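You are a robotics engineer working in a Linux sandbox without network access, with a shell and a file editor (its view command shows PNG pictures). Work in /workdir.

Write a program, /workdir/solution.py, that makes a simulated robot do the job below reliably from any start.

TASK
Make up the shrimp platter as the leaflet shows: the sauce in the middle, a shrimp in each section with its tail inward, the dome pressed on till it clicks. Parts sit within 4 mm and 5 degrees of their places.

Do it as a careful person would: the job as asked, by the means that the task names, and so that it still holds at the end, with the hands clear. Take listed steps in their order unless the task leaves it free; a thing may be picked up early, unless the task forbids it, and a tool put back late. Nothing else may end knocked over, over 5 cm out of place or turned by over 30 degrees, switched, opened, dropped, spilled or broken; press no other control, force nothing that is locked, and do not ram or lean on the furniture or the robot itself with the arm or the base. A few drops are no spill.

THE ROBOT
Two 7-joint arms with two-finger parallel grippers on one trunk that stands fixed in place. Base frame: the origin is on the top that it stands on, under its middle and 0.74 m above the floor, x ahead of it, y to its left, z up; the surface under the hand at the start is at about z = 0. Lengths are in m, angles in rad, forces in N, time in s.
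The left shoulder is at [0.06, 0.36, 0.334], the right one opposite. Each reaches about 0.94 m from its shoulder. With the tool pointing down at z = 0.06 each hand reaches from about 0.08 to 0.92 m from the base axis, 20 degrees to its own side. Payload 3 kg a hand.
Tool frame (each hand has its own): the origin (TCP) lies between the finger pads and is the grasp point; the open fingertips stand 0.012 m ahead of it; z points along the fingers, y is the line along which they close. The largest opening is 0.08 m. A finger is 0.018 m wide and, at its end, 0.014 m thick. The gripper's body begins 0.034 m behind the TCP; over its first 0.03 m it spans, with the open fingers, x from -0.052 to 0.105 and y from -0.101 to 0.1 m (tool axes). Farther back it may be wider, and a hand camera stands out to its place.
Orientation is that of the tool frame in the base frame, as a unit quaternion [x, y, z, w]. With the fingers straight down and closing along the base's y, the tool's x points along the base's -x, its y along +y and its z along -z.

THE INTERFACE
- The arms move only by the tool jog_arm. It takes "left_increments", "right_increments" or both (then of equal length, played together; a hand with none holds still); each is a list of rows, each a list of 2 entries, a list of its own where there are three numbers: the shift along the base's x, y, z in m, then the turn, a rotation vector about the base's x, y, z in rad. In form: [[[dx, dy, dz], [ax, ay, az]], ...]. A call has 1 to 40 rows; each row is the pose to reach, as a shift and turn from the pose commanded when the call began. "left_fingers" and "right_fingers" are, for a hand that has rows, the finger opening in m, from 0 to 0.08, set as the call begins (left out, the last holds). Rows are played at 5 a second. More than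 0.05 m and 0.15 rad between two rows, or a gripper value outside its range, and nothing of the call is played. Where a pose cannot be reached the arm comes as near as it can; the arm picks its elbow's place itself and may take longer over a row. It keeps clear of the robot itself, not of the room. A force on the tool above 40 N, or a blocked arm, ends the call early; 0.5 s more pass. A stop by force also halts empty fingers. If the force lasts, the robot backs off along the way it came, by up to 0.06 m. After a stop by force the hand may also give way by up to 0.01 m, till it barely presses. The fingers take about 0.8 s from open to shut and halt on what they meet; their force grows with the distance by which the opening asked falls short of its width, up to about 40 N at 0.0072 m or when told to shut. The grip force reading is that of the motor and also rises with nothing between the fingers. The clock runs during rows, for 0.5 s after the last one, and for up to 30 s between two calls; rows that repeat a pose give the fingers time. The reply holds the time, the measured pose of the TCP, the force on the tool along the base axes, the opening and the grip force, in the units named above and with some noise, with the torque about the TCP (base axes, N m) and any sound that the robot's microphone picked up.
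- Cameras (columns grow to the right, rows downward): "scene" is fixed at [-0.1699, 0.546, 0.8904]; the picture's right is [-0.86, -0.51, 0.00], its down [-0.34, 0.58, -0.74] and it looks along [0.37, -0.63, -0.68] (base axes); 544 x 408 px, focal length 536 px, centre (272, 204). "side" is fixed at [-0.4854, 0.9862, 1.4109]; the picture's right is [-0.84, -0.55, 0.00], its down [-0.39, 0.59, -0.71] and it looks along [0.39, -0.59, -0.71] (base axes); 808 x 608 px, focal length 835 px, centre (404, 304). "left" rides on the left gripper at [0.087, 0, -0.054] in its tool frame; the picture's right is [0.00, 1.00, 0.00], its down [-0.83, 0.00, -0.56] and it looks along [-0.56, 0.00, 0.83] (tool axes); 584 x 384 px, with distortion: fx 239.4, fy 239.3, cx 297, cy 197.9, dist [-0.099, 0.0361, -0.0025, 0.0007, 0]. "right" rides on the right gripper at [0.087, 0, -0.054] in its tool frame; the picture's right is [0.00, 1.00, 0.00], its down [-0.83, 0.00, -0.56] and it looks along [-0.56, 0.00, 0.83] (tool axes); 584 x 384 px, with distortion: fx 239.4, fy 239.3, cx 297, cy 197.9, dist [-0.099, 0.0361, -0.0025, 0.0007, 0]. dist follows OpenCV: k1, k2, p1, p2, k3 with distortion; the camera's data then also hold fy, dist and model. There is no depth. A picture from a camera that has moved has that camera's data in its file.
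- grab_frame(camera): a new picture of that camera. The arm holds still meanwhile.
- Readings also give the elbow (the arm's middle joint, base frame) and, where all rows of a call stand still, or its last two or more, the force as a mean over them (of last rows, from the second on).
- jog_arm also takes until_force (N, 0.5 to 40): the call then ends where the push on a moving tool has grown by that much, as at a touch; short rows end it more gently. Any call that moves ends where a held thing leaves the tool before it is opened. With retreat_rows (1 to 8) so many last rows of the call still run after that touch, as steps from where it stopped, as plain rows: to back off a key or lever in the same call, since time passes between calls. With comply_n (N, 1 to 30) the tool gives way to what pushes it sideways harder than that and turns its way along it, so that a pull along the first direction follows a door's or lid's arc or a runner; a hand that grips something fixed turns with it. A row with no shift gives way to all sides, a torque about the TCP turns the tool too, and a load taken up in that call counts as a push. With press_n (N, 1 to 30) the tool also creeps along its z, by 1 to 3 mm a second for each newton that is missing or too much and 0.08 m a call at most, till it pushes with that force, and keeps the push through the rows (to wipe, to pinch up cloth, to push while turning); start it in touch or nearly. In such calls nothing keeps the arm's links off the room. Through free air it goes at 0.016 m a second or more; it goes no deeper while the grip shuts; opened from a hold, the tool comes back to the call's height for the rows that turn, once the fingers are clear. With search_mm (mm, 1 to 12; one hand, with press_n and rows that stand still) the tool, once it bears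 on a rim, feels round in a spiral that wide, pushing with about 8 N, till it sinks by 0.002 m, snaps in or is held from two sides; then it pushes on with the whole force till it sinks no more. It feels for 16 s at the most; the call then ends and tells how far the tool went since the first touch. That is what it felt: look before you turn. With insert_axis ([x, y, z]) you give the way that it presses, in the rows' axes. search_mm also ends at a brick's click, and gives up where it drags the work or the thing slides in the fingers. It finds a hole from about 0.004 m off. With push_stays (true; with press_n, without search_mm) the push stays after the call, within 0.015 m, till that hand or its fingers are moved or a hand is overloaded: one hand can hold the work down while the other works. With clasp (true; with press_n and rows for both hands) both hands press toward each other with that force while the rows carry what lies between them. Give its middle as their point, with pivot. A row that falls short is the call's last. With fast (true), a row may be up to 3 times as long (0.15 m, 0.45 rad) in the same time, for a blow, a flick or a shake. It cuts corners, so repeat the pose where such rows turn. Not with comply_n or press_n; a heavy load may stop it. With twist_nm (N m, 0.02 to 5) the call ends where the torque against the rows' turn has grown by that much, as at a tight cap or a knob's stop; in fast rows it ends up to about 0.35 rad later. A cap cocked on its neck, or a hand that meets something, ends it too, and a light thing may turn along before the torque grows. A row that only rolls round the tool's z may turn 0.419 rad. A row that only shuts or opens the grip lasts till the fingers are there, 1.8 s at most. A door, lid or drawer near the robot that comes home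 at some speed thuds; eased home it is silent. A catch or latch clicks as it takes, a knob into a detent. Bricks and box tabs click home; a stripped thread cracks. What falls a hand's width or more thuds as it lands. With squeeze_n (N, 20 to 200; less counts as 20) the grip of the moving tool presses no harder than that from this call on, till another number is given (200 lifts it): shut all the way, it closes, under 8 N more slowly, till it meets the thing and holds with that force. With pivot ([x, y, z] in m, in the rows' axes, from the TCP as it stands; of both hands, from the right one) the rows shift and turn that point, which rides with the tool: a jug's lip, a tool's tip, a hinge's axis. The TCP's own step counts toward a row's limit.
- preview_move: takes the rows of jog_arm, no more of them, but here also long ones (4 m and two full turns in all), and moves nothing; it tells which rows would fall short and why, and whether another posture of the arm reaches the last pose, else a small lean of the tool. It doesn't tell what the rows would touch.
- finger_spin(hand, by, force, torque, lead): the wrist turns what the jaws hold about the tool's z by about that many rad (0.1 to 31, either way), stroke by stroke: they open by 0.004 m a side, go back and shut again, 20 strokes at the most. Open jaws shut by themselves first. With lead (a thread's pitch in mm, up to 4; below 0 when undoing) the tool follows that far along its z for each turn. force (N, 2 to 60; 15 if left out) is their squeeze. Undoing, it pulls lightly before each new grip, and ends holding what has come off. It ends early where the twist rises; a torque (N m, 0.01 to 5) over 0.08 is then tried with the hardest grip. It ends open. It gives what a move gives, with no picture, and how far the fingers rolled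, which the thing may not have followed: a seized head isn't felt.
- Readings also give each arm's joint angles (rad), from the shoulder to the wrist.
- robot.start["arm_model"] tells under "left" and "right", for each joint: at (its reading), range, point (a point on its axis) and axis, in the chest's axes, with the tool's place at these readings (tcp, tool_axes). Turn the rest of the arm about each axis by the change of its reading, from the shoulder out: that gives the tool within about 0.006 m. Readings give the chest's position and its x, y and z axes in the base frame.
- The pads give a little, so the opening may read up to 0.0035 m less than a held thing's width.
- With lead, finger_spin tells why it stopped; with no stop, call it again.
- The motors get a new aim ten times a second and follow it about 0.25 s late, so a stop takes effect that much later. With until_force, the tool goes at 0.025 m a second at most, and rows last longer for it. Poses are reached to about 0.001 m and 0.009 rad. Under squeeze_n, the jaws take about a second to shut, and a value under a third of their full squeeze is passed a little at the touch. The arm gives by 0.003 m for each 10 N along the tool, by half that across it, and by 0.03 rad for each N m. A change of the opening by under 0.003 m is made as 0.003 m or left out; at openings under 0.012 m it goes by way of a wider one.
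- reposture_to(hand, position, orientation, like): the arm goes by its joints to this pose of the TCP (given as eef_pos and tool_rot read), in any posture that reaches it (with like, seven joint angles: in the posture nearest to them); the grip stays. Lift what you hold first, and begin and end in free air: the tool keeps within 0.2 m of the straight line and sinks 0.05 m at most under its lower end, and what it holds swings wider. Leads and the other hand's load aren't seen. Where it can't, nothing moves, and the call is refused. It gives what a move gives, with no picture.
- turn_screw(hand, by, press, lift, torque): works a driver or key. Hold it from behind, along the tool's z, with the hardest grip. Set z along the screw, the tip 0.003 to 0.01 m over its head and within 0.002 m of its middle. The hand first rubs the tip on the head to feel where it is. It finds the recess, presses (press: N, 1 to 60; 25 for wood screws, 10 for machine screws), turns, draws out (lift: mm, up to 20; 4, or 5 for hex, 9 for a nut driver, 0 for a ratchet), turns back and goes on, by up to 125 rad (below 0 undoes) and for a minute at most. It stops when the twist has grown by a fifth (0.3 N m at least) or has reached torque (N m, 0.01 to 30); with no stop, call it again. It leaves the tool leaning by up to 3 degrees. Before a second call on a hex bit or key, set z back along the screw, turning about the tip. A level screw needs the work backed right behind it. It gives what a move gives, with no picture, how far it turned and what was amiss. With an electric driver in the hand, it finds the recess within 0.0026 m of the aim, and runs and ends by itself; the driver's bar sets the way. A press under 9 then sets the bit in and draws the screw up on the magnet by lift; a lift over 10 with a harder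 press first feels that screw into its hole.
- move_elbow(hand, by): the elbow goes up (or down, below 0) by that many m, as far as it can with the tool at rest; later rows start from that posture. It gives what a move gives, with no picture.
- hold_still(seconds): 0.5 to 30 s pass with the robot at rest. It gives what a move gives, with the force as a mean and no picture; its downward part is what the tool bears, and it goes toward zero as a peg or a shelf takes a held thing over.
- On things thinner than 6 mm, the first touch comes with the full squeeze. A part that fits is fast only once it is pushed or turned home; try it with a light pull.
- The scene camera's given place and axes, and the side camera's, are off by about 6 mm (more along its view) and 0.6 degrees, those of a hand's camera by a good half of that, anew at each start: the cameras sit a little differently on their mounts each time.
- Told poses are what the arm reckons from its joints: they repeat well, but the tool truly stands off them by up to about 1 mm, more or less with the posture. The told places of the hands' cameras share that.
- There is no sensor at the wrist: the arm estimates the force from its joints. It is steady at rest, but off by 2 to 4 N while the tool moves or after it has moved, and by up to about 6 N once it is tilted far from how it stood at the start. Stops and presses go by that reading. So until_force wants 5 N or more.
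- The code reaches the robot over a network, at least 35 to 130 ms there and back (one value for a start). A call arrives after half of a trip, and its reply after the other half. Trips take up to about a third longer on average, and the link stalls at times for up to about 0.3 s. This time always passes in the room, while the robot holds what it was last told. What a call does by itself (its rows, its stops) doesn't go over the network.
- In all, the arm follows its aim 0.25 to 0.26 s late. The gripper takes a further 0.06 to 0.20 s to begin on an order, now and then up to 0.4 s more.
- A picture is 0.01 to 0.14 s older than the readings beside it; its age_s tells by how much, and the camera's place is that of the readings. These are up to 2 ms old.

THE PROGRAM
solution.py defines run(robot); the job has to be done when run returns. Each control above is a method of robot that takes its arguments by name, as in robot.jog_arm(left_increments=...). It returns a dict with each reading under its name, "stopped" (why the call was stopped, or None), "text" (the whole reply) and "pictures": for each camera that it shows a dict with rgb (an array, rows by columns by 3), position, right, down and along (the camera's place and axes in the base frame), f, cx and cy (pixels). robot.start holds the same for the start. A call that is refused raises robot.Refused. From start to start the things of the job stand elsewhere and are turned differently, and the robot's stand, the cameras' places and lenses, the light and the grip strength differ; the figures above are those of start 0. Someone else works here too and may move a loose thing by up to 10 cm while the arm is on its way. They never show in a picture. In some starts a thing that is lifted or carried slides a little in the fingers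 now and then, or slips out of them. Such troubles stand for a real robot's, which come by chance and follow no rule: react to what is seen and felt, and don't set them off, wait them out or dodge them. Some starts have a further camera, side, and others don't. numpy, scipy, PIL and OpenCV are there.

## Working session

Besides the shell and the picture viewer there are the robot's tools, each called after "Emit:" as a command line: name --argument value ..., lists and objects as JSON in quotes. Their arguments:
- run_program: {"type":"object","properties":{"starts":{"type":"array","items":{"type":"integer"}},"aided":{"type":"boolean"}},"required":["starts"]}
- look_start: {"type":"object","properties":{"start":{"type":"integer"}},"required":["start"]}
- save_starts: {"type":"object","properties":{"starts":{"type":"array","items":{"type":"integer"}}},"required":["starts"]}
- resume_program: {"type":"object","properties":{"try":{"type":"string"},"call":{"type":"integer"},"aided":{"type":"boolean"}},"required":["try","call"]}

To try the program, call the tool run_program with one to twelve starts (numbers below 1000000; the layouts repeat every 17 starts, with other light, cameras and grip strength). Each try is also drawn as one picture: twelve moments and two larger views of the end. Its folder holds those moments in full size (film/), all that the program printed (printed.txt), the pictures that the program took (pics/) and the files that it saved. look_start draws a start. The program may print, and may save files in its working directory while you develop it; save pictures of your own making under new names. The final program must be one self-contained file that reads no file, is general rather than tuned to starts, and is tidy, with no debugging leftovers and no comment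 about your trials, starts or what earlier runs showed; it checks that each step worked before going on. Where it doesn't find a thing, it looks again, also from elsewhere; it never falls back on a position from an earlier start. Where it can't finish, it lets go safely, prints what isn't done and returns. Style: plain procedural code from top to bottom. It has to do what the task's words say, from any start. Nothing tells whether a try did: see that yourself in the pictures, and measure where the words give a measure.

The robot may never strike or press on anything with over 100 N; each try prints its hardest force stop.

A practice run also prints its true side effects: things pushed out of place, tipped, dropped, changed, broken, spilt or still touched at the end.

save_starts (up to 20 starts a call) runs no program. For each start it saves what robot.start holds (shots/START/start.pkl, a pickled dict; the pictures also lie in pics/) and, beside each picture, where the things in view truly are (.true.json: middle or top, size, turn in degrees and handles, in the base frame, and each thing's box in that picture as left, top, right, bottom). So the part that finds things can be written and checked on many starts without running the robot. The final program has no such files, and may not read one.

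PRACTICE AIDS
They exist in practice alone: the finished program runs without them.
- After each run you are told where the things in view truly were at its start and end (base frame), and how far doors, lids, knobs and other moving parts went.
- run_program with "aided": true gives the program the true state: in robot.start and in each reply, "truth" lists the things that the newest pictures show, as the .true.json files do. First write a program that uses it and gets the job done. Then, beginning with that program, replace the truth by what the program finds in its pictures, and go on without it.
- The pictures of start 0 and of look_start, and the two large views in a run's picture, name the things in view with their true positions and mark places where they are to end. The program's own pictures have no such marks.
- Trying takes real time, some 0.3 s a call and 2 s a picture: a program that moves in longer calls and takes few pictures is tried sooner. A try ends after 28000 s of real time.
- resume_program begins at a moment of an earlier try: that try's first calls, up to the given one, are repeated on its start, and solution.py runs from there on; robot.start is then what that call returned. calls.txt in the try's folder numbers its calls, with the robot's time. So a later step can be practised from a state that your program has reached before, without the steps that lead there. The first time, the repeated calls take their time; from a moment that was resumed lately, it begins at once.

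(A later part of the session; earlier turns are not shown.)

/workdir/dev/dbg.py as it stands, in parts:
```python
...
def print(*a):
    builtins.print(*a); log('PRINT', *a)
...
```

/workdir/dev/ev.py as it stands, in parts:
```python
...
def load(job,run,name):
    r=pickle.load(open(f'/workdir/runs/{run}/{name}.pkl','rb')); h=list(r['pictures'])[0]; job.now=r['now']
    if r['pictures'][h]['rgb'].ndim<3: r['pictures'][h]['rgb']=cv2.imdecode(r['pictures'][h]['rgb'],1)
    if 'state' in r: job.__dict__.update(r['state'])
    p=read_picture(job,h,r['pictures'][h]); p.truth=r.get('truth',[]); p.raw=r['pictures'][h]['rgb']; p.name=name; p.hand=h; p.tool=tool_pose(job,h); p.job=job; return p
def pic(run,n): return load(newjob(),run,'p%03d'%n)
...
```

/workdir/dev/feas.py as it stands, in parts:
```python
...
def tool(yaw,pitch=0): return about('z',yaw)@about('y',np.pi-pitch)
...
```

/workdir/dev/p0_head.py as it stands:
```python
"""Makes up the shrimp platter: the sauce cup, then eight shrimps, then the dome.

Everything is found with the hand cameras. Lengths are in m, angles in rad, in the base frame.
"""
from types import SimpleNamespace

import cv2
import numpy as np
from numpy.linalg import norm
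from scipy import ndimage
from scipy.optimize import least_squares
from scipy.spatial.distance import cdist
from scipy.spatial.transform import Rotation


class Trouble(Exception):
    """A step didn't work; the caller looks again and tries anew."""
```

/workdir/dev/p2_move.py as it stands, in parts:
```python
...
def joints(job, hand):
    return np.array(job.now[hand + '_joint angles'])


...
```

Emit:
run_program --starts '[0,2]' --aided true

```text
start 0: the program ran to its end; ended at 972 s after 718 calls; force stops 0; side effects: none; picture: runs/018_start0/film.png
truly, at the start (base frame, m): blue shrimp platter middle [0.357, -0.011, 0.012], turned -91.0 degrees; cocktail sauce cup middle [0.48, -0.218, 0.026], turned -102.0 degrees; cooked shrimp middle [0.106, -0.104, 0.008], turned -106.0 degrees; cooked shrimp middle [0.131, -0.224, 0.008], turned 96.0 degrees; cooked shrimp middle [0.487, -0.483, 0.008], turned -26.0 degrees; cooked shrimp middle [0.412, -0.306, 0.016], turned 139.0 degrees; cooked shrimp middle [0.269, -0.211, 0.016], turned 107.0 degrees; cooked shrimp middle [0.265, -0.421, 0.016], turned -67.0 degrees; cooked shrimp middle [0.489, -0.302, 0.016], turned 170.0 degrees; cooked shrimp middle [0.259, -0.327, 0.016], turned 15.0 degrees; clear platter dome middle [0.347, 0.299, 0.042], turned 86.0 degrees; shrimp platter leaflet middle [0.633, -0.394, 0.133], turned -90.0 degrees; chicken piece middle [0.367, -0.51, 0.02], turned -97.0 degrees; chicken piece middle [0.367, -0.571, 0.02], turned -70.0 degrees; celery piece middle [0.306, -0.51, 0.017], turned -75.0 degrees; tomato chunk middle [0.367, -0.632, 0.018], turned -97.0 degrees
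truly, at the end (base frame, m): blue shrimp platter middle [0.357, -0.011, 0.012], turned -91.0 degrees; cocktail sauce cup middle [0.355, -0.011, 0.025], turned -56.0 degrees; cooked shrimp middle [0.269, -0.011, 0.015], turned 179.0 degrees; cooked shrimp middle [0.294, -0.073, 0.015], turned -138.0 degrees; cooked shrimp middle [0.356, 0.077, 0.015], turned 90.0 degrees; cooked shrimp middle [0.442, -0.01, 0.015], turned 0.0 degrees; cooked shrimp middle [0.296, 0.05, 0.015], turned 135.0 degrees; cooked shrimp middle [0.357, -0.098, 0.015], turned -92.0 degrees; cooked shrimp middle [0.416, -0.074, 0.015], turned -47.0 degrees; cooked shrimp middle [0.416, 0.05, 0.015], turned 43.0 degrees; clear platter dome middle [0.357, -0.011, 0.056], turned 87.0 degrees; blue cutting board middle [0.358, -0.31, 0.004], turned -90.0 degrees
truly, parts that move: third window sash turns from 0 (shut) to 80 (open) degrees: 0 at the start, 0 to 0 on the way, 0 at the end
stopped (right hand): the held thing left the tool; the commanded pose is now the measured one; looking again
the dome lay askew; looking again
The shrimp platter is made up and its dome has clicked home.
VERDICT  cup 2.0 z25 1.4/0/0 2.1/-2/0 1.4/1/0 1.8/1/0 0.7/1/0 0.6/-1/0 3.3/-1/0 2.1/-1/0 dome 0.0 z56
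calls 714 pics 123 time 972 cpu 58

start 2: the program ran to its end; ended at 979 s after 652 calls; force stops 3, the hardest at 40 N; side effects: none; picture: runs/018_start2/film.png
truly, at the start (base frame, m): blue shrimp platter middle [0.375, 0.188, 0.012], turned 91.0 degrees; cocktail sauce cup middle [0.391, -0.205, 0.026], turned 53.0 degrees; cooked shrimp middle [0.133, -0.059, 0.012], turned 114.0 degrees; cooked shrimp middle [0.322, -0.299, 0.008], turned -177.0 degrees; cooked shrimp middle [0.137, -0.148, 0.013], turned 80.0 degrees; cooked shrimp middle [0.214, -0.205, 0.016], turned 99.0 degrees; cooked shrimp middle [0.289, -0.201, 0.016], turned 173.0 degrees; cooked shrimp middle [0.412, -0.322, 0.008], turned -177.0 degrees; cooked shrimp middle [0.211, -0.027, 0.016], turned 83.0 degrees; cooked shrimp middle [0.258, -0.118, 0.016], turned -140.0 degrees; clear platter dome middle [0.317, 0.508, 0.042], turned -21.0 degrees; shrimp platter leaflet middle [0.592, -0.265, 0.133], turned -90.0 degrees; blue cutting board middle [0.286, -0.138, 0.004], turned -90.0 degrees; chicken piece middle [0.317, -0.36, 0.02], turned -97.0 degrees
truly, at the end (base frame, m): blue shrimp platter middle [0.375, 0.188, 0.012], turned 91.0 degrees; cocktail sauce cup middle [0.375, 0.189, 0.025], turned -35.0 degrees; cooked shrimp middle [0.378, 0.101, 0.015], turned -88.0 degrees; cooked shrimp middle [0.312, 0.247, 0.015], turned 137.0 degrees; cooked shrimp middle [0.372, 0.275, 0.015], turned 89.0 degrees; cooked shrimp middle [0.461, 0.191, 0.015], turned 0.0 degrees; cooked shrimp middle [0.439, 0.13, 0.015], turned -46.0 degrees; cooked shrimp middle [0.345, -0.027, 0.016], turned -180.0 degrees; cooked shrimp middle [0.318, 0.126, 0.015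], turned -135.0 degrees; cooked shrimp middle [0.434, 0.251, 0.015], turned 46.0 degrees; clear platter dome middle [0.317, 0.508, 0.042], turned -21.0 degrees; blue cutting board middle [0.286, -0.138, 0.004], turned -90.0 degrees; shrimp platter leaflet middle [0.592, -0.265, 0.133], turned -90.0 degrees; chicken piece middle [0.317, -0.361, 0.02], turned -97.0 degrees; celery piece middle [0.256, -0.361, 0.017], turned -75.0 degrees; sausage piece middle [0.195, -0.361, 0.02], turned -106.0 degrees
truly, parts that move: third window sash turns from 0 (shut) to 80 (open) degrees: 0 at the start, 0 to 0 on the way, 0 at the end
the sauce cup has slipped out of the fingers; looking again
the shrimp has slipped out of the fingers; looking again
stopped (right hand): the force on the tool passed its limit at 40 N (the readings are from after the stop); the commanded pose is now the measured one; looking again
stopped (right hand): the force on the tool passed its limit at 40 N (the readings are from after the stop); the commanded pose is now the measured one; looking again
stopped (left hand): the held thing left the tool; the commanded pose is now the measured one; looking again
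stopped (right hand): the force on the tool passed its limit at 40 N (the readings are from after the stop); the commanded pose is now the measured one; looking again
stopped (right hand): the held thing left the tool; the commanded pose is now the measured one; looking again
Not done: 1 of the sections lack a shrimp that lies right; the dome is not pressed home
VERDICT  cup 1.0 z25 0.6/1/0 0.8/1/0 0.6/-2/0 0.8/-1/0 0.8/-2/0 427.9/-87/0 2.5/-1/0 0.8/0/0 dome 325.2 z42
calls 650 pics 120 time 979 cpu 77
```

```bash
cd /workdir/runs; grep "choose\|PRINT\|STOP\|SHORT\|REFUSED\|way cost\|found" 018_start2/log.txt | cut -c1-210
```

```text
[50]  found 8 upturned 0 platter (0.3754 0.1883 0.0000 y1.0 l0.0) board [ 281.5 -137.1] [283.4 252.6] mount [ 0.6 -2.8  3.1  4.5 -0.7  0. ] [-2.6 -0.5  7.6 -4.4 -4.1  3.9]
[50] choose sauce cup (0.3880 -0.2020 0.0060 y0.0 l0.0) left place [ 0.   0.  21.5] op 76 dir 100 pitch 0 follow 0.26 cost 0.0 rise 0.0 t 0.9 [ 1.   0.6  0.   1.8 -0.   0.7  1.2]
[62]   STOP jog_arm stopped in row 4 (left hand): the held thing left the tool; the commanded pose i '' {}
[62] PRINT the sauce cup has slipped out of the fingers; looking again
[112]  found 8 upturned 0 platter (0.3754 0.1884 0.0000 y1.0 l0.0) board [ 284. -139.] [254. 280.] mount [ 0.7 -2.9  3.   4.1 -0.7 -0.3] [-2.3 -0.4  7.7 -4.1 -4.4  4.6]
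[112] choose sauce cup (0.3900 -0.2060 0.0060 y0.0 l0.0) left place [ 0.   0.  21.5] op 76 dir 80 pitch 0 follow 0.26 cost 0.0 rise 0.0 t 0.8 [ 1.   0.6  0.   1.8 -0.   0.7  0.9]
[141] choose shrimp (0.2580 -0.1180 0.0050 y-140.0 l0.0) left place [-3.5  7.   7. ] op 30 dir 95 pitch 0 follow 0.26 cost 0.9 rise 1.5 t 0.4 [ 1.2  0.3  0.   2.3 -0.   0.5 -1.2]
[173] choose shrimp (0.2900 -0.2000 0.0050 y-180.0 l0.0) left place [-3.5  7.   7. ] op 30 dir -85 pitch 0 follow 0.26 cost 0.9 rise 1.5 t 0.4 [ 1.2  0.5  0.   2.  -0.   0.6  1.3]
[206] choose shrimp (0.2140 -0.2040 0.0050 y100.0 l0.0) left place [-3.5  7.   7. ] op 30 dir 95 pitch 0 follow 0.26 cost 0.9 rise 1.5 t 0.5 [ 1.3  0.5  0.   2.1 -0.   0.6 -3.1]
[242] choose shrimp (0.2100 -0.0260 0.0050 y80.0 l0.0) left place [-3.5  7.   7. ] op 30 dir -85 pitch 0 follow 0.26 cost 0.9 rise 1.5 t 0.5 [ 1.2  0.1  0.   2.7 -0.   0.3 -0.4]
[273] choose shrimp (0.1380 -0.1500 0.0050 y90.0 l0.0) left place [-3.5  7.   7. ] op 30 dir -85 pitch 0 follow 0.26 cost 0.9 rise 1.5 t 0.5 [ 1.4  0.3  0.   2.3 -0.   0.5 -0. ]
[277] choose shrimp (0.1416 -0.1494 0.0045 y78.8 l24.6) left place [-3.5  7.   7. ] op 27 dir -85 pitch 0 follow 0.30 cost 3.5 rise 3.0 t 0.4 [ 1.9  0.4 -0.4  2.3 -0.4  0.5  0.2]
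[278]   REFUSED reposture_to it found no way there; nothing moved [ 1.9  0.4 -0.4  2.3 -0.4  0.5  0.2]
[311] choose shrimp (0.3240 -0.3000 0.0050 y-170.0 l0.0) left place [-3.5  7.   7. ] op 27 dir 95 pitch 0 follow 0.30 cost 1.5 rise 0.0 t 0.4 [ 1.2  0.8  0.   1.6 -0.   0.7 -1.7]
[324]   STOP jog_arm stopped in row 3 (left hand): the held thing left the tool; the commanded pose i '' {}
[324] PRINT the shrimp has slipped out of the fingers; looking again
[363]   STOP reposture_to stopped (right hand): the force on the tool passed its limit at 40 N (the readin '' {'hand': 'right'}
[363] PRINT stopped (right hand): the force on the tool passed its limit at 40 N (the readings are from after the stop); the commanded pose is now the measured one; looking again
[364]   STOP reposture_to stopped (right hand): the force on the tool passed its limit at 40 N (the readin '' {'hand': 'right'}
[364] PRINT stopped (right hand): the force on the tool passed its limit at 40 N (the readings are from after the stop); the commanded pose is now the measured one; looking again
[415]  found 8 upturned 0 platter (0.3756 0.1883 0.0000 y0.8 l0.0) board [ 286. -139.] [254. 280.] mount [ 0.7 -3.   3.   3.8 -0.5  0.3] [-2.6 -0.4  7.6 -3.7 -3.9  6. ]
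[415] choose shrimp (0.3160 -0.2980 0.0050 y-170.0 l0.0) left place [-3.5  7.   7. ] op 30 dir 95 pitch 0 follow 0.26 cost 4.0 rise 0.0 t 0.5 [ 1.2  0.8  0.   1.5 -0.   0.8 -1.7]
[428] choose shrimp (0.3176 -0.2981 0.0000 y-171.0 l0.0) left place [-3.5  7.   7. ] op 30 dir 95 pitch 8 follow 0.26 cost 4.7 rise 0.0 t 0.7 [ 1.   0.8  0.2  1.5  0.   0.9 -1.8]
[431] choose shrimp (0.3132 -0.2989 -0.0055 y-169.0 l4.2) left fetch [ 17. -17.   7.] op 31 dir 0 pitch 0 follow 0.00 cost 7.1 rise 2.7 t 0.3 [ 1.2  0.8  0.   1.6 -0.   0.8 -3.3]
[460]   STOP reposture_to stopped (left hand): the held thing left the tool; the commanded pose is now the '' {'hand': 'left'}
[460] PRINT stopped (left hand): the held thing left the tool; the commanded pose is now the measured one; looking again
[499]   STOP reposture_to stopped (right hand): the force on the tool passed its limit at 40 N (the readin '' {'hand': 'right'}
[499] PRINT stopped (right hand): the force on the tool passed its limit at 40 N (the readings are from after the stop); the commanded pose is now the measured one; looking again
[550]  found 8 upturned 0 platter (0.3754 0.1883 0.0000 y0.8 l0.0) board [ 285.8 -138.4] [278.8 254.9] mount [ 0.9 -3.   3.   3.9 -1.2 -0.7] [-2.7 -0.5  7.7 -4.2 -4.1  5.1]
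[550] choose shrimp (0.2960 -0.0600 0.0050 y100.0 l0.0) right place [-3.5  7.   7. ] op 30 dir 95 pitch 0 follow 0.26 cost 0.9 rise 1.5 t 0.4 [ 0.9  0.1 -0.   2.8  0.   0.3 -0.9]
[583] choose shrimp (0.1340 -0.0600 0.0050 y120.0 l0.0) left place [-3.5  7.   7. ] op 30 dir 95 pitch 0 follow 0.26 cost 0.9 rise 1.5 t 0.4 [ 1.4  0.2  0.   2.6 -0.   0.4 -2.7]
[593] choose shrimp (0.1361 -0.0608 0.0043 y114.5 l15.7) left place [-3.5  7.   7. ] op 30 dir 95 pitch 8 follow 0.26 cost 1.4 rise 1.3 t 0.4 [ 2.   0.2 -0.5  2.6 -0.3  0.4 -2.4]
[594]   REFUSED reposture_to it found no way there; nothing moved [ 2.   0.2 -0.5  2.6 -0.3  0.4 -2.4]
[624] choose shrimp (0.4120 -0.3240 0.0050 y-170.0 l0.0) right place [-3.5  7.   7. ] op 30 dir -85 pitch 0 follow 0.26 cost 0.0 rise 0.0 t 0.5 [ 0.2  0.  -0.1  2.9  0.   0.3 -0.2]
[647]   STOP reposture_to stopped (right hand): the held thing left the tool; the commanded pose is now th '' {'hand': 'right'}
[647] PRINT stopped (right hand): the held thing left the tool; the commanded pose is now the measured one; looking again
[650] PRINT Not done: 1 of the sections lack a shrimp that lies right; the dome is not pressed home
[650] PRINT VERDICT  cup 1.0 z25 0.6/1/0 0.8/1/0 0.6/-2/0 0.8/-1/0 0.8/-2/0 427.9/-87/0 2.5/-1/0 0.8/0/0 dome 325.2 z42
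[650] PRINT calls 650 pics 120 time 979 cpu 77
```

View /workdir/runs/018_start2/film.png

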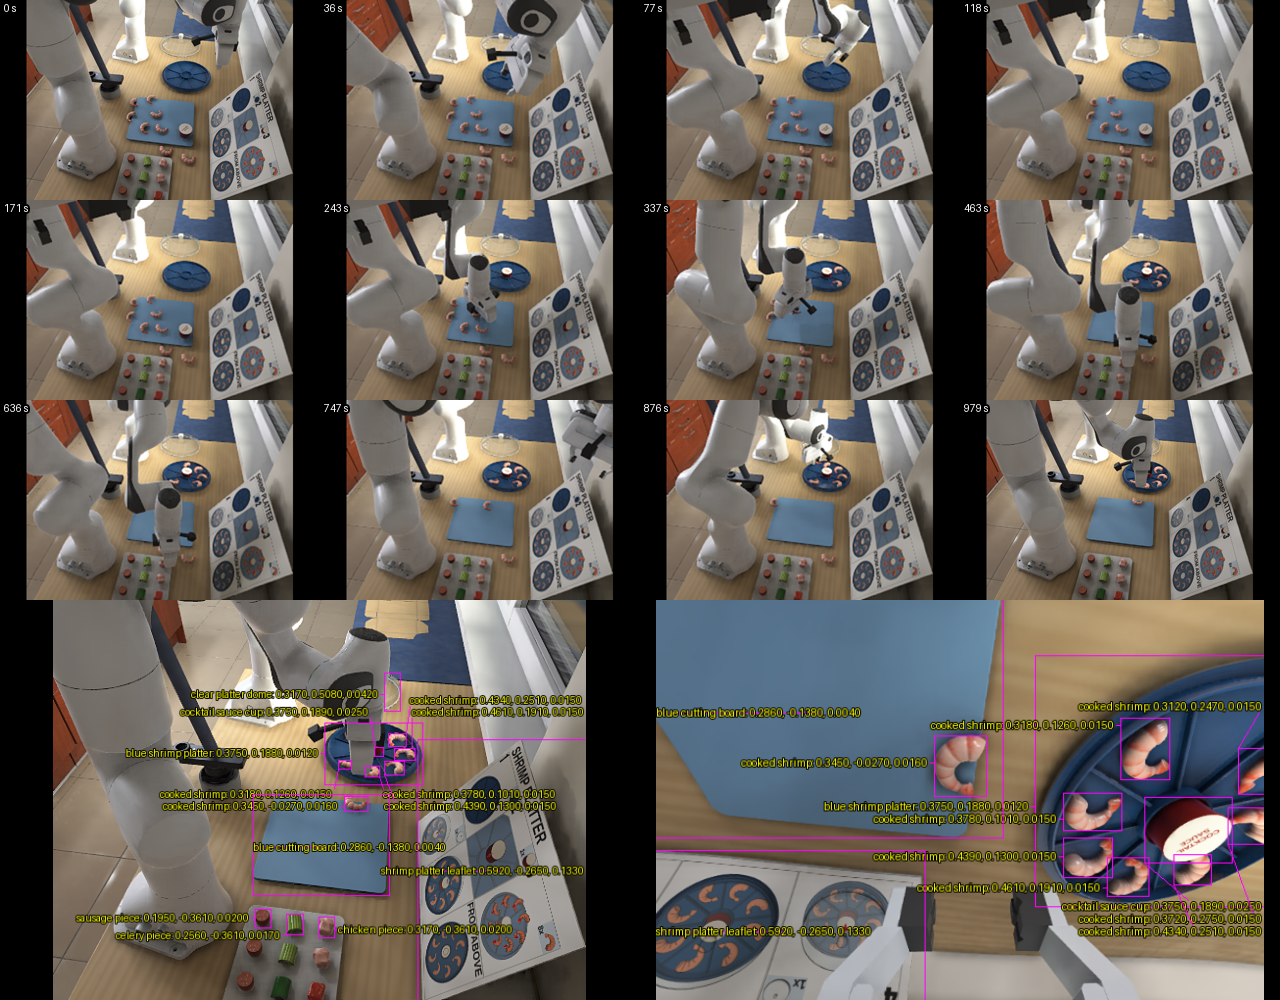

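```bash
cd /workdir/runs; awk -F'[][]' '($2>=50 && $2<=63) || ($2>=311 && $2<=368) || ($2>=415 && $2<=462)' 018_start2/log.txt | cut -c1-200; grep -n "" 018_start2/calls.txt | sed -n '355,372p' | cut -c1-330
```

```text
[50]  platter pic [6, 7, 8, 9, 10, 11] (0.3754 0.1883 0.0000 y0.0 l0.0) [ 0. -0.] share 1.00
[50]  found 8 upturned 0 platter (0.3754 0.1883 0.0000 y1.0 l0.0) board [ 281.5 -137.1] [283.4 252.6] mount [ 0.6 -2.8  3.1  4.5 -0.7  0. ] [-2.6 -0.5  7.6 -4.4 -4.1  3.9]
[50] choose sauce cup (0.3880 -0.2020 0.0060 y0.0 l0.0) left place [ 0.   0.  21.5] op 76 dir 100 pitch 0 follow 0.26 cost 0.0 rise 0.0 t 0.9 [ 1.   0.6  0.   1.8 -0.   0.7  1.2]
[54]  locate sauce cup pic [12] (0.3915 -0.2058 0.0080 y0.0 l0.0) moved 5.5 share 0.99 err [ 0.5 -0.8  0. ] yaw 0.0 tilt 0 
[57]  locate sauce cup pic [13] (0.3918 -0.2058 0.0080 y0.0 l0.0) moved 0.3 share 1.00 err [ 0.8 -0.8  0. ] yaw 0.0 tilt 0 
[60]  feel 0.8 [-0.4  0.2 -0.6] z 38.6 F [-0.7  0.  -1. ]
[61]  fingers 51.0 -> 55.0  19 N
[62]   STOP jog_arm stopped in row 4 (left hand): the held thing left the tool; the commanded pose i '' {}
[62] PRINT the sauce cup has slipped out of the fingers; looking again
[311]  platter pic [55] (0.3758 0.1876 0.0000 y1.0 l0.0) [-0.1  0.2] share 1.00
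[311]  locate shrimp pic [55] (0.3726 0.2747 0.0070 y89.6 l0.0) moved 0.9 share 0.90 err [ 0.6 -0.3  0. ] yaw 0.6 tilt 0 REL [ 0.6 -0.3] -1.4
[311] choose shrimp (0.3240 -0.3000 0.0050 y-170.0 l0.0) left place [-3.5  7.   7. ] op 27 dir 95 pitch 0 follow 0.30 cost 1.5 rise 0.0 t 0.4 [ 1.2  0.8  0.   1.6 -0.   0.7 -1.7]
[315]  locate shrimp pic [56] (0.3221 -0.2996 0.0000 y-176.7 l0.0) moved 5.4 share 0.93 err [ 0.1 -0.6  0. ] yaw 0.3 tilt 0 
[318]  locate shrimp pic [57] (0.3225 -0.2994 0.0000 y-176.8 l0.0) moved 0.4 share 0.85 err [ 0.5 -0.4  0. ] yaw 0.2 tilt 0 
[322]  feel 3.0 [-0.3 -0.  -3. ] z 18.4 F [ 0.2  0.6 -1.2]
[323]  fingers 16.5 -> 18.4  10 N
[324]   STOP jog_arm stopped in row 3 (left hand): the held thing left the tool; the commanded pose i '' {}
[324] PRINT the shrimp has slipped out of the fingers; looking again
[327]  fingers 80.0 -> 80.0  0 N
[350] survey
[363]   STOP reposture_to stopped (right hand): the force on the tool passed its limit at 40 N (the readin '' {'hand': 'right'}
[363] PRINT stopped (right hand): the force on the tool passed its limit at 40 N (the readings are from after the stop); the commanded pose is now the measured one; looking again
[364]   STOP reposture_to stopped (right hand): the force on the tool passed its limit at 40 N (the readin '' {'hand': 'right'}
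[364] PRINT stopped (right hand): the force on the tool passed its limit at 40 N (the readings are from after the stop); the commanded pose is now the measured one; looking again
[415]  platter pic [73, 74, 75, 76, 77, 78] (0.3756 0.1883 0.0000 y0.0 l0.0) [0.1 0. ] share 1.00
[415]  locate sauce cup pic [73, 74, 75, 76, 77, 78] (0.3756 0.1887 0.0070 y0.0 l0.0) moved 1.7 share 0.98  REL [-0.   0.3] -0.0
[415]  locate shrimp pic [73, 74, 75, 76, 77, 78] (0.3177 0.1258 0.0070 y-135.6 l0.0) moved 2.0 share 0.94  REL [-1.3  0.1] -1.4
[415]  locate shrimp pic [73, 74, 75, 76, 77, 78] (0.4345 0.2510 0.0070 y46.1 l0.0) moved 2.3 share 0.96  REL [-0.5 -0.4] 0.3
[415]  locate shrimp pic [73, 74, 75, 76, 77, 78] (0.4611 0.1903 0.0070 y-0.0 l0.0) moved 2.8 share 0.93  REL [-1.  -1.2] -0.8
[415]  locate shrimp pic [73, 74, 75, 76, 77, 78] (0.3725 0.2746 0.0070 y88.7 l0.0) moved 3.5 share 0.97  REL [-0.2  0. ] -2.0
[415]  locate shrimp pic [73, 74, 75, 76, 77, 78] (0.4385 0.1296 0.0070 y-46.7 l0.0) moved 2.1 share 0.94  REL [-0.4 -0.2] -2.5
[415]  found 8 upturned 0 platter (0.3756 0.1883 0.0000 y0.8 l0.0) board [ 286. -139.] [254. 280.] mount [ 0.7 -3.   3.   3.8 -0.5  0.3] [-2.6 -0.4  7.6 -3.7 -3.9  6. ]
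[415] choose shrimp (0.3160 -0.2980 0.0050 y-170.0 l0.0) left place [-3.5  7.   7. ] op 30 dir 95 pitch 0 follow 0.26 cost 4.0 rise 0.0 t 0.5 [ 1.2  0.8  0.   1.5 -0.   0.8 -1.7]
[420]  locate shrimp pic [79] (0.3175 -0.2980 0.0000 y-171.3 l0.0) moved 5.2 share 0.90 err [0.5 0.  0. ] yaw -0.3 tilt 0 
[423]  locate shrimp pic [80] (0.3176 -0.2981 0.0000 y-171.0 l0.0) moved 0.1 share 0.85 err [ 0.6 -0.1  0. ] yaw 0.0 tilt 0 
[427]  feel 4.9 [ 0.1  0.8 -4.8] z 20.3 F [-0.9  0.1 -0.2]
[428] choose shrimp (0.3176 -0.2981 0.0000 y-171.0 l0.0) left place [-3.5  7.   7. ] op 30 dir 95 pitch 8 follow 0.26 cost 4.7 rise 0.0 t 0.7 [ 1.   0.8  0.2  1.5  0.   0.9 -1.8]
[431]  locate shrimp pic [81] (0.3132 -0.2989 -0.0055 y-169.0 l4.2) moved 7.2 share 0.84 err [-3.3 -1.1 -5.5] yaw 2.0 tilt 0 
[431] choose shrimp (0.3132 -0.2989 -0.0055 y-169.0 l4.2) left fetch [ 17. -17.   7.] op 31 dir 0 pitch 0 follow 0.00 cost 7.1 rise 2.7 t 0.3 [ 1.2  0.8  0.   1.6 -0.   0.8 -3.3]
[436]  locate shrimp pic [82] (0.3173 -0.2983 0.0000 y-170.7 l0.0) moved 6.9 share 0.89 err [ 0.3 -0.3  0. ] yaw 0.3 tilt 0 
[436]  locate shrimp pic [81, 82] (0.3174 -0.2982 0.0000 y-171.1 l0.0) moved 0.2 share 0.86  
[439]  locate shrimp pic [83] (0.3173 -0.2981 0.0000 y-171.2 l0.0) moved 0.1 share 0.93 err [ 0.3 -0.1  0. ] yaw -0.2 tilt 0 
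[442]  feel 0.3 [-0.   0.2  0.1] z 15.4 F [-0.3  0.5 -1.4]
[443]  fingers 17.5 -> 18.9  4 N
[444]  fingers 14.4 -> 17.8  17 N
[447]  in hand pic 84 shrimp shift [0. 0. 0.] turn 0.0 lean 0.4 share 0.94 gap 17.8 | before err [-0.4  0.2 -0.8] yaw 0.2 tilt 1 | after err [-0.4  0.2 -0.8] yaw 0.2 tilt 1
[460]   STOP reposture_to stopped (left hand): the held thing left the tool; the commanded pose is now the '' {'hand': 'left'}
[460] PRINT stopped (left hand): the held thing left the tool; the commanded pose is now the measured one; looking again
[462]  fingers 31.0 -> 30.9  0 N
355:355 518.0 s reposture_to
356:356 519.1 s hold_still
357:357 519.2 s grab_frame
358:358 521.4 s reposture_to
359:359 523.7 s reposture_to
360:360 526.2 s reposture_to
361:361 527.4 s hold_still
362:362 527.5 s grab_frame
363:363 530.0 s reposture_to
364:364 531.3 s reposture_to
365:365 534.0 s reposture_to
366:366 536.0 s reposture_to
367:367 538.3 s reposture_to
368:368 540.5 s reposture_to
369:369 542.6 s reposture_to
370:370 544.8 s reposture_to
371:371 546.0 s hold_still
372:372 546.1 s grab_frame
```

```bash
cd /workdir/dev; cat p5_things.py
```

```text
# ---------------------------------------------------------------- the things and their places

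def grips(use, holds, pitches, follows=(0.26,), tilt=0, flips=(0, np.pi)):
    """Ways to take a thing. A hold is the point between the pads (mm, in the thing's axes), the direction in which
    they close (degrees), the opening to come with and the width there (mm), and its cost."""
    return [SimpleNamespace(use=use, point=np.array([x, y, z]) / 1000, opening=opening / 1000, width=width / 1000,
                            axes=about('z', np.radians(direction - 90)) @ about('x', tilt) @ pointing_down(flip),
                            pitch=np.radians(pitch), follow=follow, clearance=-0.001 if tilt else 0.002,
                            cost=cost + abs(pitch) / 12)
            for x, y, z, direction, opening, width, cost in holds
            for flip in flips for pitch in pitches for follow in follows]


def shrimp_grips(use, side):
    """With one finger in its hollow a shrimp is held exactly, and there is room to let go in a section.

    To take it off the platter the hand tilts, so that the outer finger gets over the rib.
    The other holds only fetch it from where its hollow can't be got at.
    """
    holds = np.array([(-3.5, 7, 7, 95, 30, 20, 0), (-3.5, 7, 7, 95, 27, 20, 1.5), (17, -17, 7, 0, 31, 21, 5),
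                      (2, -6, 7, 150, 70, 53, 5), (4, -4, 7, 135, 68, 51, 5.5), (1, -7, 7, 165, 70, 53, 5.5),
                      (0, -6, 7, 180, 70, 55, 6), (1, 4, 7, 180, 70, 51, 7)]) * [1, side, 1, side, 1, 1, 1]
    return (grips(use, holds[:1], (0, -8, 8), (0.26, 0.12, 0)) + grips(use, holds[1:2], [0], [0.3], tilt=0.1)
            + grips('fetch', holds[2:], (0, -12, 12, -24, 24, -36), (0.26, 0)))


def columns_of(shape):
    return np.c_[shape.rings.mean(1)[:, :2], shape.rings[..., 2].max(1), np.full(len(shape.rings), 0.01)]


# For each kind: how it is spotted and fitted, the lean up to which it counts as level, the height at which it is
# carried, by how much the fingers are asked to squeeze it, its upright columns (x, y, top, radius), and its grips.
A_SHRIMP = SimpleNamespace(
    name='shrimp', spot=spot_shrimps, shapes=[SHRIMP], free=FREE, level=0.08, radius=0.034, middle=0.008,
    carried=0.052, squeeze=0.0035, columns=columns_of(SHRIMP), grips=shrimp_grips('place', 1))
AN_UPTURNED_SHRIMP = SimpleNamespace(**{**vars(A_SHRIMP), **dict(
    shapes=[UPTURNED], level=0, columns=columns_of(UPTURNED),
    grips=shrimp_grips('fetch', -1) + grips('turn', [(17, 17, 7, 0, 31, 21, -2)], (25, 20), flips=[0]))})
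A_CUP = SimpleNamespace(
    name='sauce cup', spot=spot_cup, shapes=[CUP_LID], free=ROUND, level=0.06, radius=0.04, middle=0.018,
    carried=0.036, squeeze=0.004, columns=np.array([[0, 0, 0.038, 0.03]]),
    grips=grips('place', [(0, 0, 21.5, turn, 76, 55, 0) for turn in range(0, 180, 20)], (0, -15, 15, -30)))
A_DOME = SimpleNamespace(
    name='dome', spot=spot_dome, shapes=[DOME_RIM, DOME_KNOB], free=ROUND, level=0.02, radius=0.135, middle=0.042,
    carried=0.055, squeeze=0.008, columns=np.array([[0, 0, 0.066, 0.132], [0, 0, 0.086, 0.018]]),
    grips=grips('place', [(0, 0, 71, turn, 56, 28, 0) for turn in range(0, 180, 30)], (0, -8, -16, 8)))


def things(job):
    return [job.cup, job.dome] + job.shrimps


def middle(thing):
    return placed(thing.pose, thing.kind.middle * UP)


def sections(job):
    """The poses in which the shrimps are to lie: head outward, tail inward."""
    return [level_pose(job.platter[:3] + about('z', yaw) @ [0.0865, 0.002, 0], 0.007, yaw)
            for yaw in job.platter[3] + np.arange(8) * np.pi / 4]


def off_centre(job, thing):
    return norm(middle(thing)[:2] - job.platter[:2])


def cup_is_in(job):
    return off_centre(job, job.cup) < 0.0028 and lean_of(job.cup.pose) < 0.06 and job.cup.pose[2] < 0.011


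def shrimp_is_in(job, shrimp):
    return shrimp.kind is A_SHRIMP and lean_of(shrimp.pose) < 0.07 and any(
        norm(middle(shrimp)[:2] - place[:2]) < 0.0028 and abs(wrap(shrimp.pose[3] - place[3])) < 0.06
        for place in sections(job))


def free_sections(job, shrimp):
    return [place for place in sections(job)
            if all(norm(other.pose[:2] - place[:2]) > 0.045 for other in job.shrimps if other is not shrimp)]


def ground(job, xy, without):
    """The height of what lies at these places, leaving out one thing."""
    local = xy - job.platter[:2]
    radius = norm(local, axis=-1)
    rib = abs(wrap(np.arctan2(local[..., 1], local[..., 0]) - job.platter[3] - np.pi / 8, np.pi / 4)) * radius < 0.003
    height = np.select([radius < 0.027, radius < 0.034, radius < 0.115, radius < 0.122, radius < 0.136],
                       [0.007, 0.02, 0.007 + 0.006 * rib, 0.024, 0.014], 0.008 * on_board(job.board, xy, 0.002))
    for thing in things(job):
        if thing is not without:
            for top, width in zip(placed(thing.pose, thing.kind.columns[:, :3]), thing.kind.columns[:, 3]):
                height = np.maximum(height, top[2] * (norm(xy - top[:2], axis=-1) < width))
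    return height


def fit_thing(job, pictures, thing, guess):
    """Fits a thing's outline from a guess: share, kind and pose. One that lies level is set on what is under it."""
    kind = guess.kind
    pose, share = fit(pictures, kind.shapes, guess.pose, kind.free, (12, 8, 5, 3, 2))
    under = ground(job, placed(pose, kind.columns[:, :3])[:, :2], thing)
    rest = under[abs(under - pose[2]).argmin()]
    if lean_of(pose) < kind.level and abs(rest - pose[2]) < 0.004:
        pose, share = fit(pictures, kind.shapes, level_pose(pose, rest, pose[3]), [k for k in kind.free if k in FLAT], (4, 2))
    return share * (-0.008 < pose[2] < under.max() + 0.015 + 0.03 * (kind is A_DOME) and lean_of(pose) < 1), kind, pose


def locate(job, pictures, thing):
    """Finds a thing anew in close pictures, where it was or near by."""
    found = [fit_thing(job, pictures, thing, thing)]
    if found[0][0] < 0.78:
        cells = grid(thing.pose[:2], [0.11 + thing.kind.radius] * 2, TABLE_CELL)
        others = [other for other in job.shrimps + [job.cup] if other is not thing and thing.kind.name == 'shrimp']
        found += [fit_thing(job, pictures, thing, guess) for guess in thing.kind.spot(job, pictures, cells)
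                  if all(norm((guess.pose - other.pose)[:2]) > 0.022 for other in others)]
    share, kind, pose = max(found, key=lambda entry: entry[0])
    if share < 0.63:
        raise Trouble(f'the {kind.name} is not where it was seen')
    thing.kind, thing.pose = kind, pose


def locate_platter(job, pictures):
    """Checks that the platter still stands where it did; only a clear view refines its place."""
    pose, share = fit(pictures, [PLATTER], job.platter, ACROSS, (5, 3, 2))
    if share < 0.45 or norm(pose[:2] - job.platter[:2]) > 0.006:
        raise Trouble('the platter is not where it was seen')
    if share > 0.85 or len(pictures) > 1:
        job.platter = pose


def look_at_platter(job, hand):
    toward = np.arctan2(*(job.platter[:3] - shoulder(hand))[1::-1])
    pictures = []
    for turn, pitch, height in ((-1.4, -0.35, 0.25), (0, -0.45, 0.21), (1.4, -0.35, 0.25)):
        camera = job.platter[:3] + about('z', toward + turn) @ [-0.015 - 0.12 * height, 0, height]
        pictures += look_from(job, hand, camera, toward + turn, pitch)
    return pictures


def check_platter(job, pictures):
    """Measures the platter and all that lies on it."""
    if not pictures:
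        raise Trouble('no view of the platter can be had')
    locate_platter(job, pictures)
    job.platter[3] = section_angle(pictures, job.platter)
    for thing in things(job):
        if off_centre(job, thing) < 0.13:
            locate(job, pictures, thing)


def look_over_table(job):
    """Finds the leaflet and the dome in wide views, which it returns; each time it looks from other places."""
    pictures = []
    for hand, side in SIDE.items():
        for x, y, z, yaw, pitch in ((0.38, 0.1, 0.45, 0, -0.35), (0.36, 0.44, 0.45, 0, -0.35), (0.2, 0.15, 0.4, -0.5, -0.6)):
            change = job.random.uniform(-1, 1, 4) * [0.03, 0.05, 0.02, 0.3] * (job.looks > 0)
            pictures += look_from(job, hand, [x, y * side, z] + change[:3], yaw * side + change[3], pitch)
    job.looks += 1
    job.leaflet = find_leaflet(job, pictures) or job.leaflet
    domes = spot_dome(job, pictures, TABLE)
    if not domes:
        raise Trouble('the dome is not seen')
    job.dome = domes[0]
    return pictures


def find_the_rest(job, pictures):
    """Finds the platter, the board, the cup and the shrimps."""
    job.platter = spot_platter(job, pictures)
    job.board = find_board(job, pictures) or job.board
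    cups = spot_cup(job, pictures, TABLE)
    if not (cups and job.board):
        raise Trouble('the sauce cup or the cutting board is not seen')
    job.cup = cups[0]
    close = look_at_platter(job, 'right') + look_at_platter(job, 'left')
    job.platter = calibrate(job, pictures + close, job.platter)
    job.shrimps = [shrimp for shrimp in spot_shrimps(job, pictures, TABLE, max(0.55, 0.8 - 0.04 * job.looks))
                   if norm((shrimp.pose - job.cup.pose)[:2]) > 0.03][:8]
    job.clutter = find_clutter(job, pictures)
    check_platter(job, close)
```

```bash
cd /workdir/dev; cat ev.py | head -60; sed -n '/^def look_from/,/^def [a-z_]*(/p' p3_see.py p4_find.py | head -40; cd ../runs/018_start2; sed -n '325,364p' calls.txt | awk '{printf "%s:%s ", $1, substr($4,1,4)}'; echo; python3 - <<'E'
import pickle,numpy as np
np.set_printoptions(precision=2,suppress=True,linewidth=200)
for n in range(58,68):
    r=pickle.load(open('p%03d.pkl'%n,'rb')) if 0 else None
E
ls | head -5; ls film pics | head -40
```

```text
import pickle,glob,os,time,sys
exec(''.join(open('/workdir/dev/'+f).read() for f in ('p0_head.py','p1_arm.py','p2_move.py','p3_see.py','p4_find.py','p5_things.py','p6_grip.py','p7_job.py')))
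np.set_printoptions(precision=1,suppress=True,linewidth=200)
RUNS=['010_start1','010_start7','010_start16','010_start9','010_start12','010_start6','014_start114','014_start107','014_start2','014_start109']
def newjob(): return SimpleNamespace(mount={h:np.zeros(6) for h in SIDE},wood={},leaflet=None)
def load(job,run,name):
    r=pickle.load(open(f'/workdir/runs/{run}/{name}.pkl','rb')); h=list(r['pictures'])[0]; job.now=r['now']
    if r['pictures'][h]['rgb'].ndim<3: r['pictures'][h]['rgb']=cv2.imdecode(r['pictures'][h]['rgb'],1)
    if 'state' in r: job.__dict__.update(r['state'])
    p=read_picture(job,h,r['pictures'][h]); p.truth=r.get('truth',[]); p.raw=r['pictures'][h]['rgb']; p.name=name; p.hand=h; p.tool=tool_pose(job,h); p.job=job; return p
def pic(run,n): return load(newjob(),run,'p%03d'%n)
def names(run,pre): return sorted(os.path.basename(f)[:-4] for f in glob.glob(f'/workdir/runs/{run}/{pre}.pkl'))
def setup(run):
    job=newjob(); S=[load(job,run,n) for n in 'sl1 sl0 sl2 sr1 sr0 sr2'.split()]
    T=pickle.load(open(f'/workdir/runs/{run}/truth.pkl','rb')); job.g=lambda n:[o for o in T if n in o['name']]
    job.leaflet,job.platter,m=pickle.load(open(f'/workdir/dev/cache_{run}.pkl','rb'))
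    for h in SIDE: job.mount[h][:]=m[h]
    return job,S
def save(name,img): cv2.imwrite('/workdir/dev/'+name,np.ascontiguousarray(img[...,::-1]) if img.ndim==3 else img)
def mosaic(tiles,w,name='m1.png'):
    tiles=list(tiles)+[tiles[0]*0]*(-len(tiles)%w); save(name,np.vstack([np.hstack(tiles[i:i+w]) for i in range(0,len(tiles),w)]))
def true_pose(p,name='cooked',near=None):
    near=p.tool[0] if near is None else near
    o=min([o for o in p.truth if name in o['name']],key=lambda o:norm(np.subtract(o['centre'],near)[:2]))
    return level_pose(o['centre'],o['centre'][2]-o['size'][2]/2,np.radians(o['yaw']))
def overlay(p,shapes,pose,k=3,half=70,reach=3,edges=False):
    im=cv2.resize(p.raw,None,fx=k,fy=k,interpolation=cv2.INTER_CUBIC)
    for sh in shapes:
        pts,uv,n=outline(p,sh,pose)
        for u in uv: cv2.circle(im,tuple(((u+.5)*k).astype(int).tolist()),1,(0,255,0),-1)
        if edges:
            e=find_edges(p,sh,pose,reach)
            for u in e[1][e[3]]: cv2.circle(im,tuple(((u+.5)*k).astype(int).tolist()),1,(255,255,0),-1)
    if half is None: return im
    c=(project(p,pose[:3]+0.01*UP)*k).astype(int); im=np.pad(im,((half*k,)*2,(half*k,)*2,(0,0)))
    return im[c[1]:c[1]+2*half*k,c[0]:c[0]+2*half*k]
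def look_from(job, hand, camera, yaw, pitch):
    """A list with a picture from this place of the camera; it is empty if the arm can't get there."""
    R = pointing_down(yaw, pitch)
    cost, q = easiest_posture(job, hand, camera - R @ CAMERA_ON_TOOL, R)
    if cost > 6:
        return []
    travel(job, hand, q)
    if job.now[hand + '_finger_gap'] < 0.07:
        set_fingers(job, hand, 0.08)
    return [take_picture(job, hand)]


def project(picture, P):
325:jog_ 326:repo 327:jog_ 328:hold 329:grab 330:repo 331:hold 332:grab 333:repo 334:hold 335:grab 336:repo 337:repo 338:repo 339:repo 340:hold 341:grab 342:repo 343:repo 344:repo 345:hold 346:grab 347:repo 348:repo 349:hold 350:grab 351:repo 352:repo 353:hold 354:grab 355:repo 356:hold 357:grab 358:repo 359:repo 360:repo 361:hold 362:grab 363:repo 364:repo 
calls.txt
end.pkl
film
film.png
log.txt
film:
00_0s.png
01_36s.png
02_77s.png
03_118s.png
04_171s.png
05_243s.png
06_337s.png
07_463s.png
08_636s.png
09_747s.png
10_876s.png
11_979s.png

pics:
000_left.json
000_left.png
000_right.json
000_right.png
000_scene.json
000_scene.png
000_side.json
000_side.png
007_left.json
007_left.png
011_left.json
011_left.png
016_left.json
016_left.png
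024_right.json
024_right.png
027_right.json
027_right.png
032_right.json
032_right.png
036_right.json
036_right.png
040_right.json
040_right.png
046_right.json
```

```bash
cd /workdir/dev; cat > t1.py <<'E'
exec(open('ev.py').read())
np.set_printoptions(precision=3)
run='018_start2'
for n in range(58,74):
    p=pic(run,n); j=p.job
    print(n,p.hand,'t',j.now['time'],p.tool[0],'L',joints(j,'left').round(2),'R',joints(j,'right').round(2), j.leaflet.foot, round(j.leaflet.half_width,3))
E
python3 t1.py; sed -n '495,501p' ../runs/018_start2/calls.txt
```

```text
58 left t 473.6 [0.421 0.112 0.372] L [ 0.71 -0.2  -0.19  2.16  0.19  1.45  0.68] R [-1.35 -0.45 -0.03  1.6  -0.    2.3   0.02] [ 0.496 -0.284  0.   ] 0.215
59 left t 477.2 [0.431 0.43  0.388] L [-0.24 -0.33  0.07  2.23 -0.03  1.58 -0.15] R [-1.35 -0.45 -0.03  1.6  -0.    2.3   0.02] [ 0.496 -0.284  0.   ] 0.215
60 left t 481.4 [0.224 0.099 0.312] L [ 1.   -0.34 -0.09  2.45  0.14  1.6   0.26] R [-1.35 -0.45 -0.03  1.6  -0.    2.3   0.02] [ 0.496 -0.284  0.   ] 0.215
61 right t 492.4 [ 0.467 -0.089  0.378] L [-0.78 -0.45 -0.01  1.6  -0.    2.3   0.01] R [-1.15  0.28  1.77  1.97 -0.03  1.48  0.81] [ 0.496 -0.284  0.   ] 0.215
62 right t 499.7 [ 0.427 -0.427  0.374] L [-0.78 -0.45 -0.01  1.6  -0.    2.3   0.01] R [ 0.01 -0.34 -0.18  2.27 -0.02  1.56  0.13] [ 0.496 -0.284  0.   ] 0.215
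63 right t 505.1 [ 0.242 -0.122  0.323] L [-0.78 -0.45 -0.01  1.6  -0.    2.3   0.01] R [ 1.53 -0.58 -0.73  2.52  0.03  1.54  0.75] [ 0.496 -0.284  0.   ] 0.215
64 right t 515.2 [0.393 0.182 0.17 ] L [-0.78 -0.45 -0.01  1.6  -0.    2.3   0.01] R [ 0.38  0.61  0.64  1.79 -0.01  0.94  1.3 ] [0.696 0.4   0.   ] 0.215
65 right t 519.1 [0.383 0.201 0.123] L [-0.78 -0.45 -0.01  1.6  -0.    2.3   0.01] R [1.04 0.84 0.   1.3  0.   1.45 0.  ] [0.696 0.4   0.   ] 0.215
66 right t 527.4 [0.362 0.2   0.17 ] L [-2.5  -0.45 -0.07  1.6  -0.01  2.3   0.04] R [ 1.63  0.57 -0.54  1.8  -0.06  0.94 -1.25] [0.696 0.4   0.   ] 0.215
67 left t 546.0 [0.453 0.139 0.359] L [ 0.64 -0.13 -0.2   2.11  0.16  1.46  0.5 ] R [-0.78 -0.45 -0.02  1.6  -0.    2.3   0.01] [0.696 0.4   0.   ] 0.215
68 left t 549.6 [0.442 0.443 0.372] L [-0.24 -0.29  0.05  2.23 -0.04  1.54 -0.14] R [-0.78 -0.45 -0.02  1.6  -0.    2.3   0.01] [0.696 0.4   0.   ] 0.215
69 left t 554.9 [0.233 0.15  0.293] L [ 1.2  -0.51 -0.45  2.62  0.08  1.52  0.51] R [-0.78 -0.45 -0.02  1.6  -0.    2.3   0.01] [0.696 0.4   0.   ] 0.215
70 right t 563.2 [ 0.453 -0.137  0.372] L [-0.78 -0.45 -0.01  1.6  -0.    2.3   0.01] R [-0.04 -0.12  0.49  2.05  0.15  1.54  0.26] [0.696 0.4   0.   ] 0.215
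71 right t 565.9 [ 0.413 -0.437  0.366] L [-0.78 -0.45 -0.01  1.6  -0.    2.3   0.01] R [-0.32 -0.37  0.09  2.33  0.02  1.54 -0.04] [0.696 0.4   0.   ] 0.215
72 right t 571.9 [ 0.243 -0.179  0.317] L [-0.78 -0.45 -0.01  1.6  -0.    2.3   0.01] R [ 1.08 -0.57 -0.41  2.6   0.04  1.61  0.47] [0.696 0.4   0.   ] 0.215
73 right t 581.2 [0.393 0.182 0.17 ] L [-0.78 -0.45 -0.01  1.6  -0.    2.3   0.01] R [ 0.38  0.6   0.63  1.8  -0.01  0.94  1.31] [ 0.496 -0.282  0.   ] 0.215
495 740.5 s reposture_to
496 743.1 s reposture_to
497 744.2 s hold_still
498 744.4 s grab_frame
499 747.0 s reposture_to
500 748.9 s reposture_to
501 751.0 s reposture_to
```

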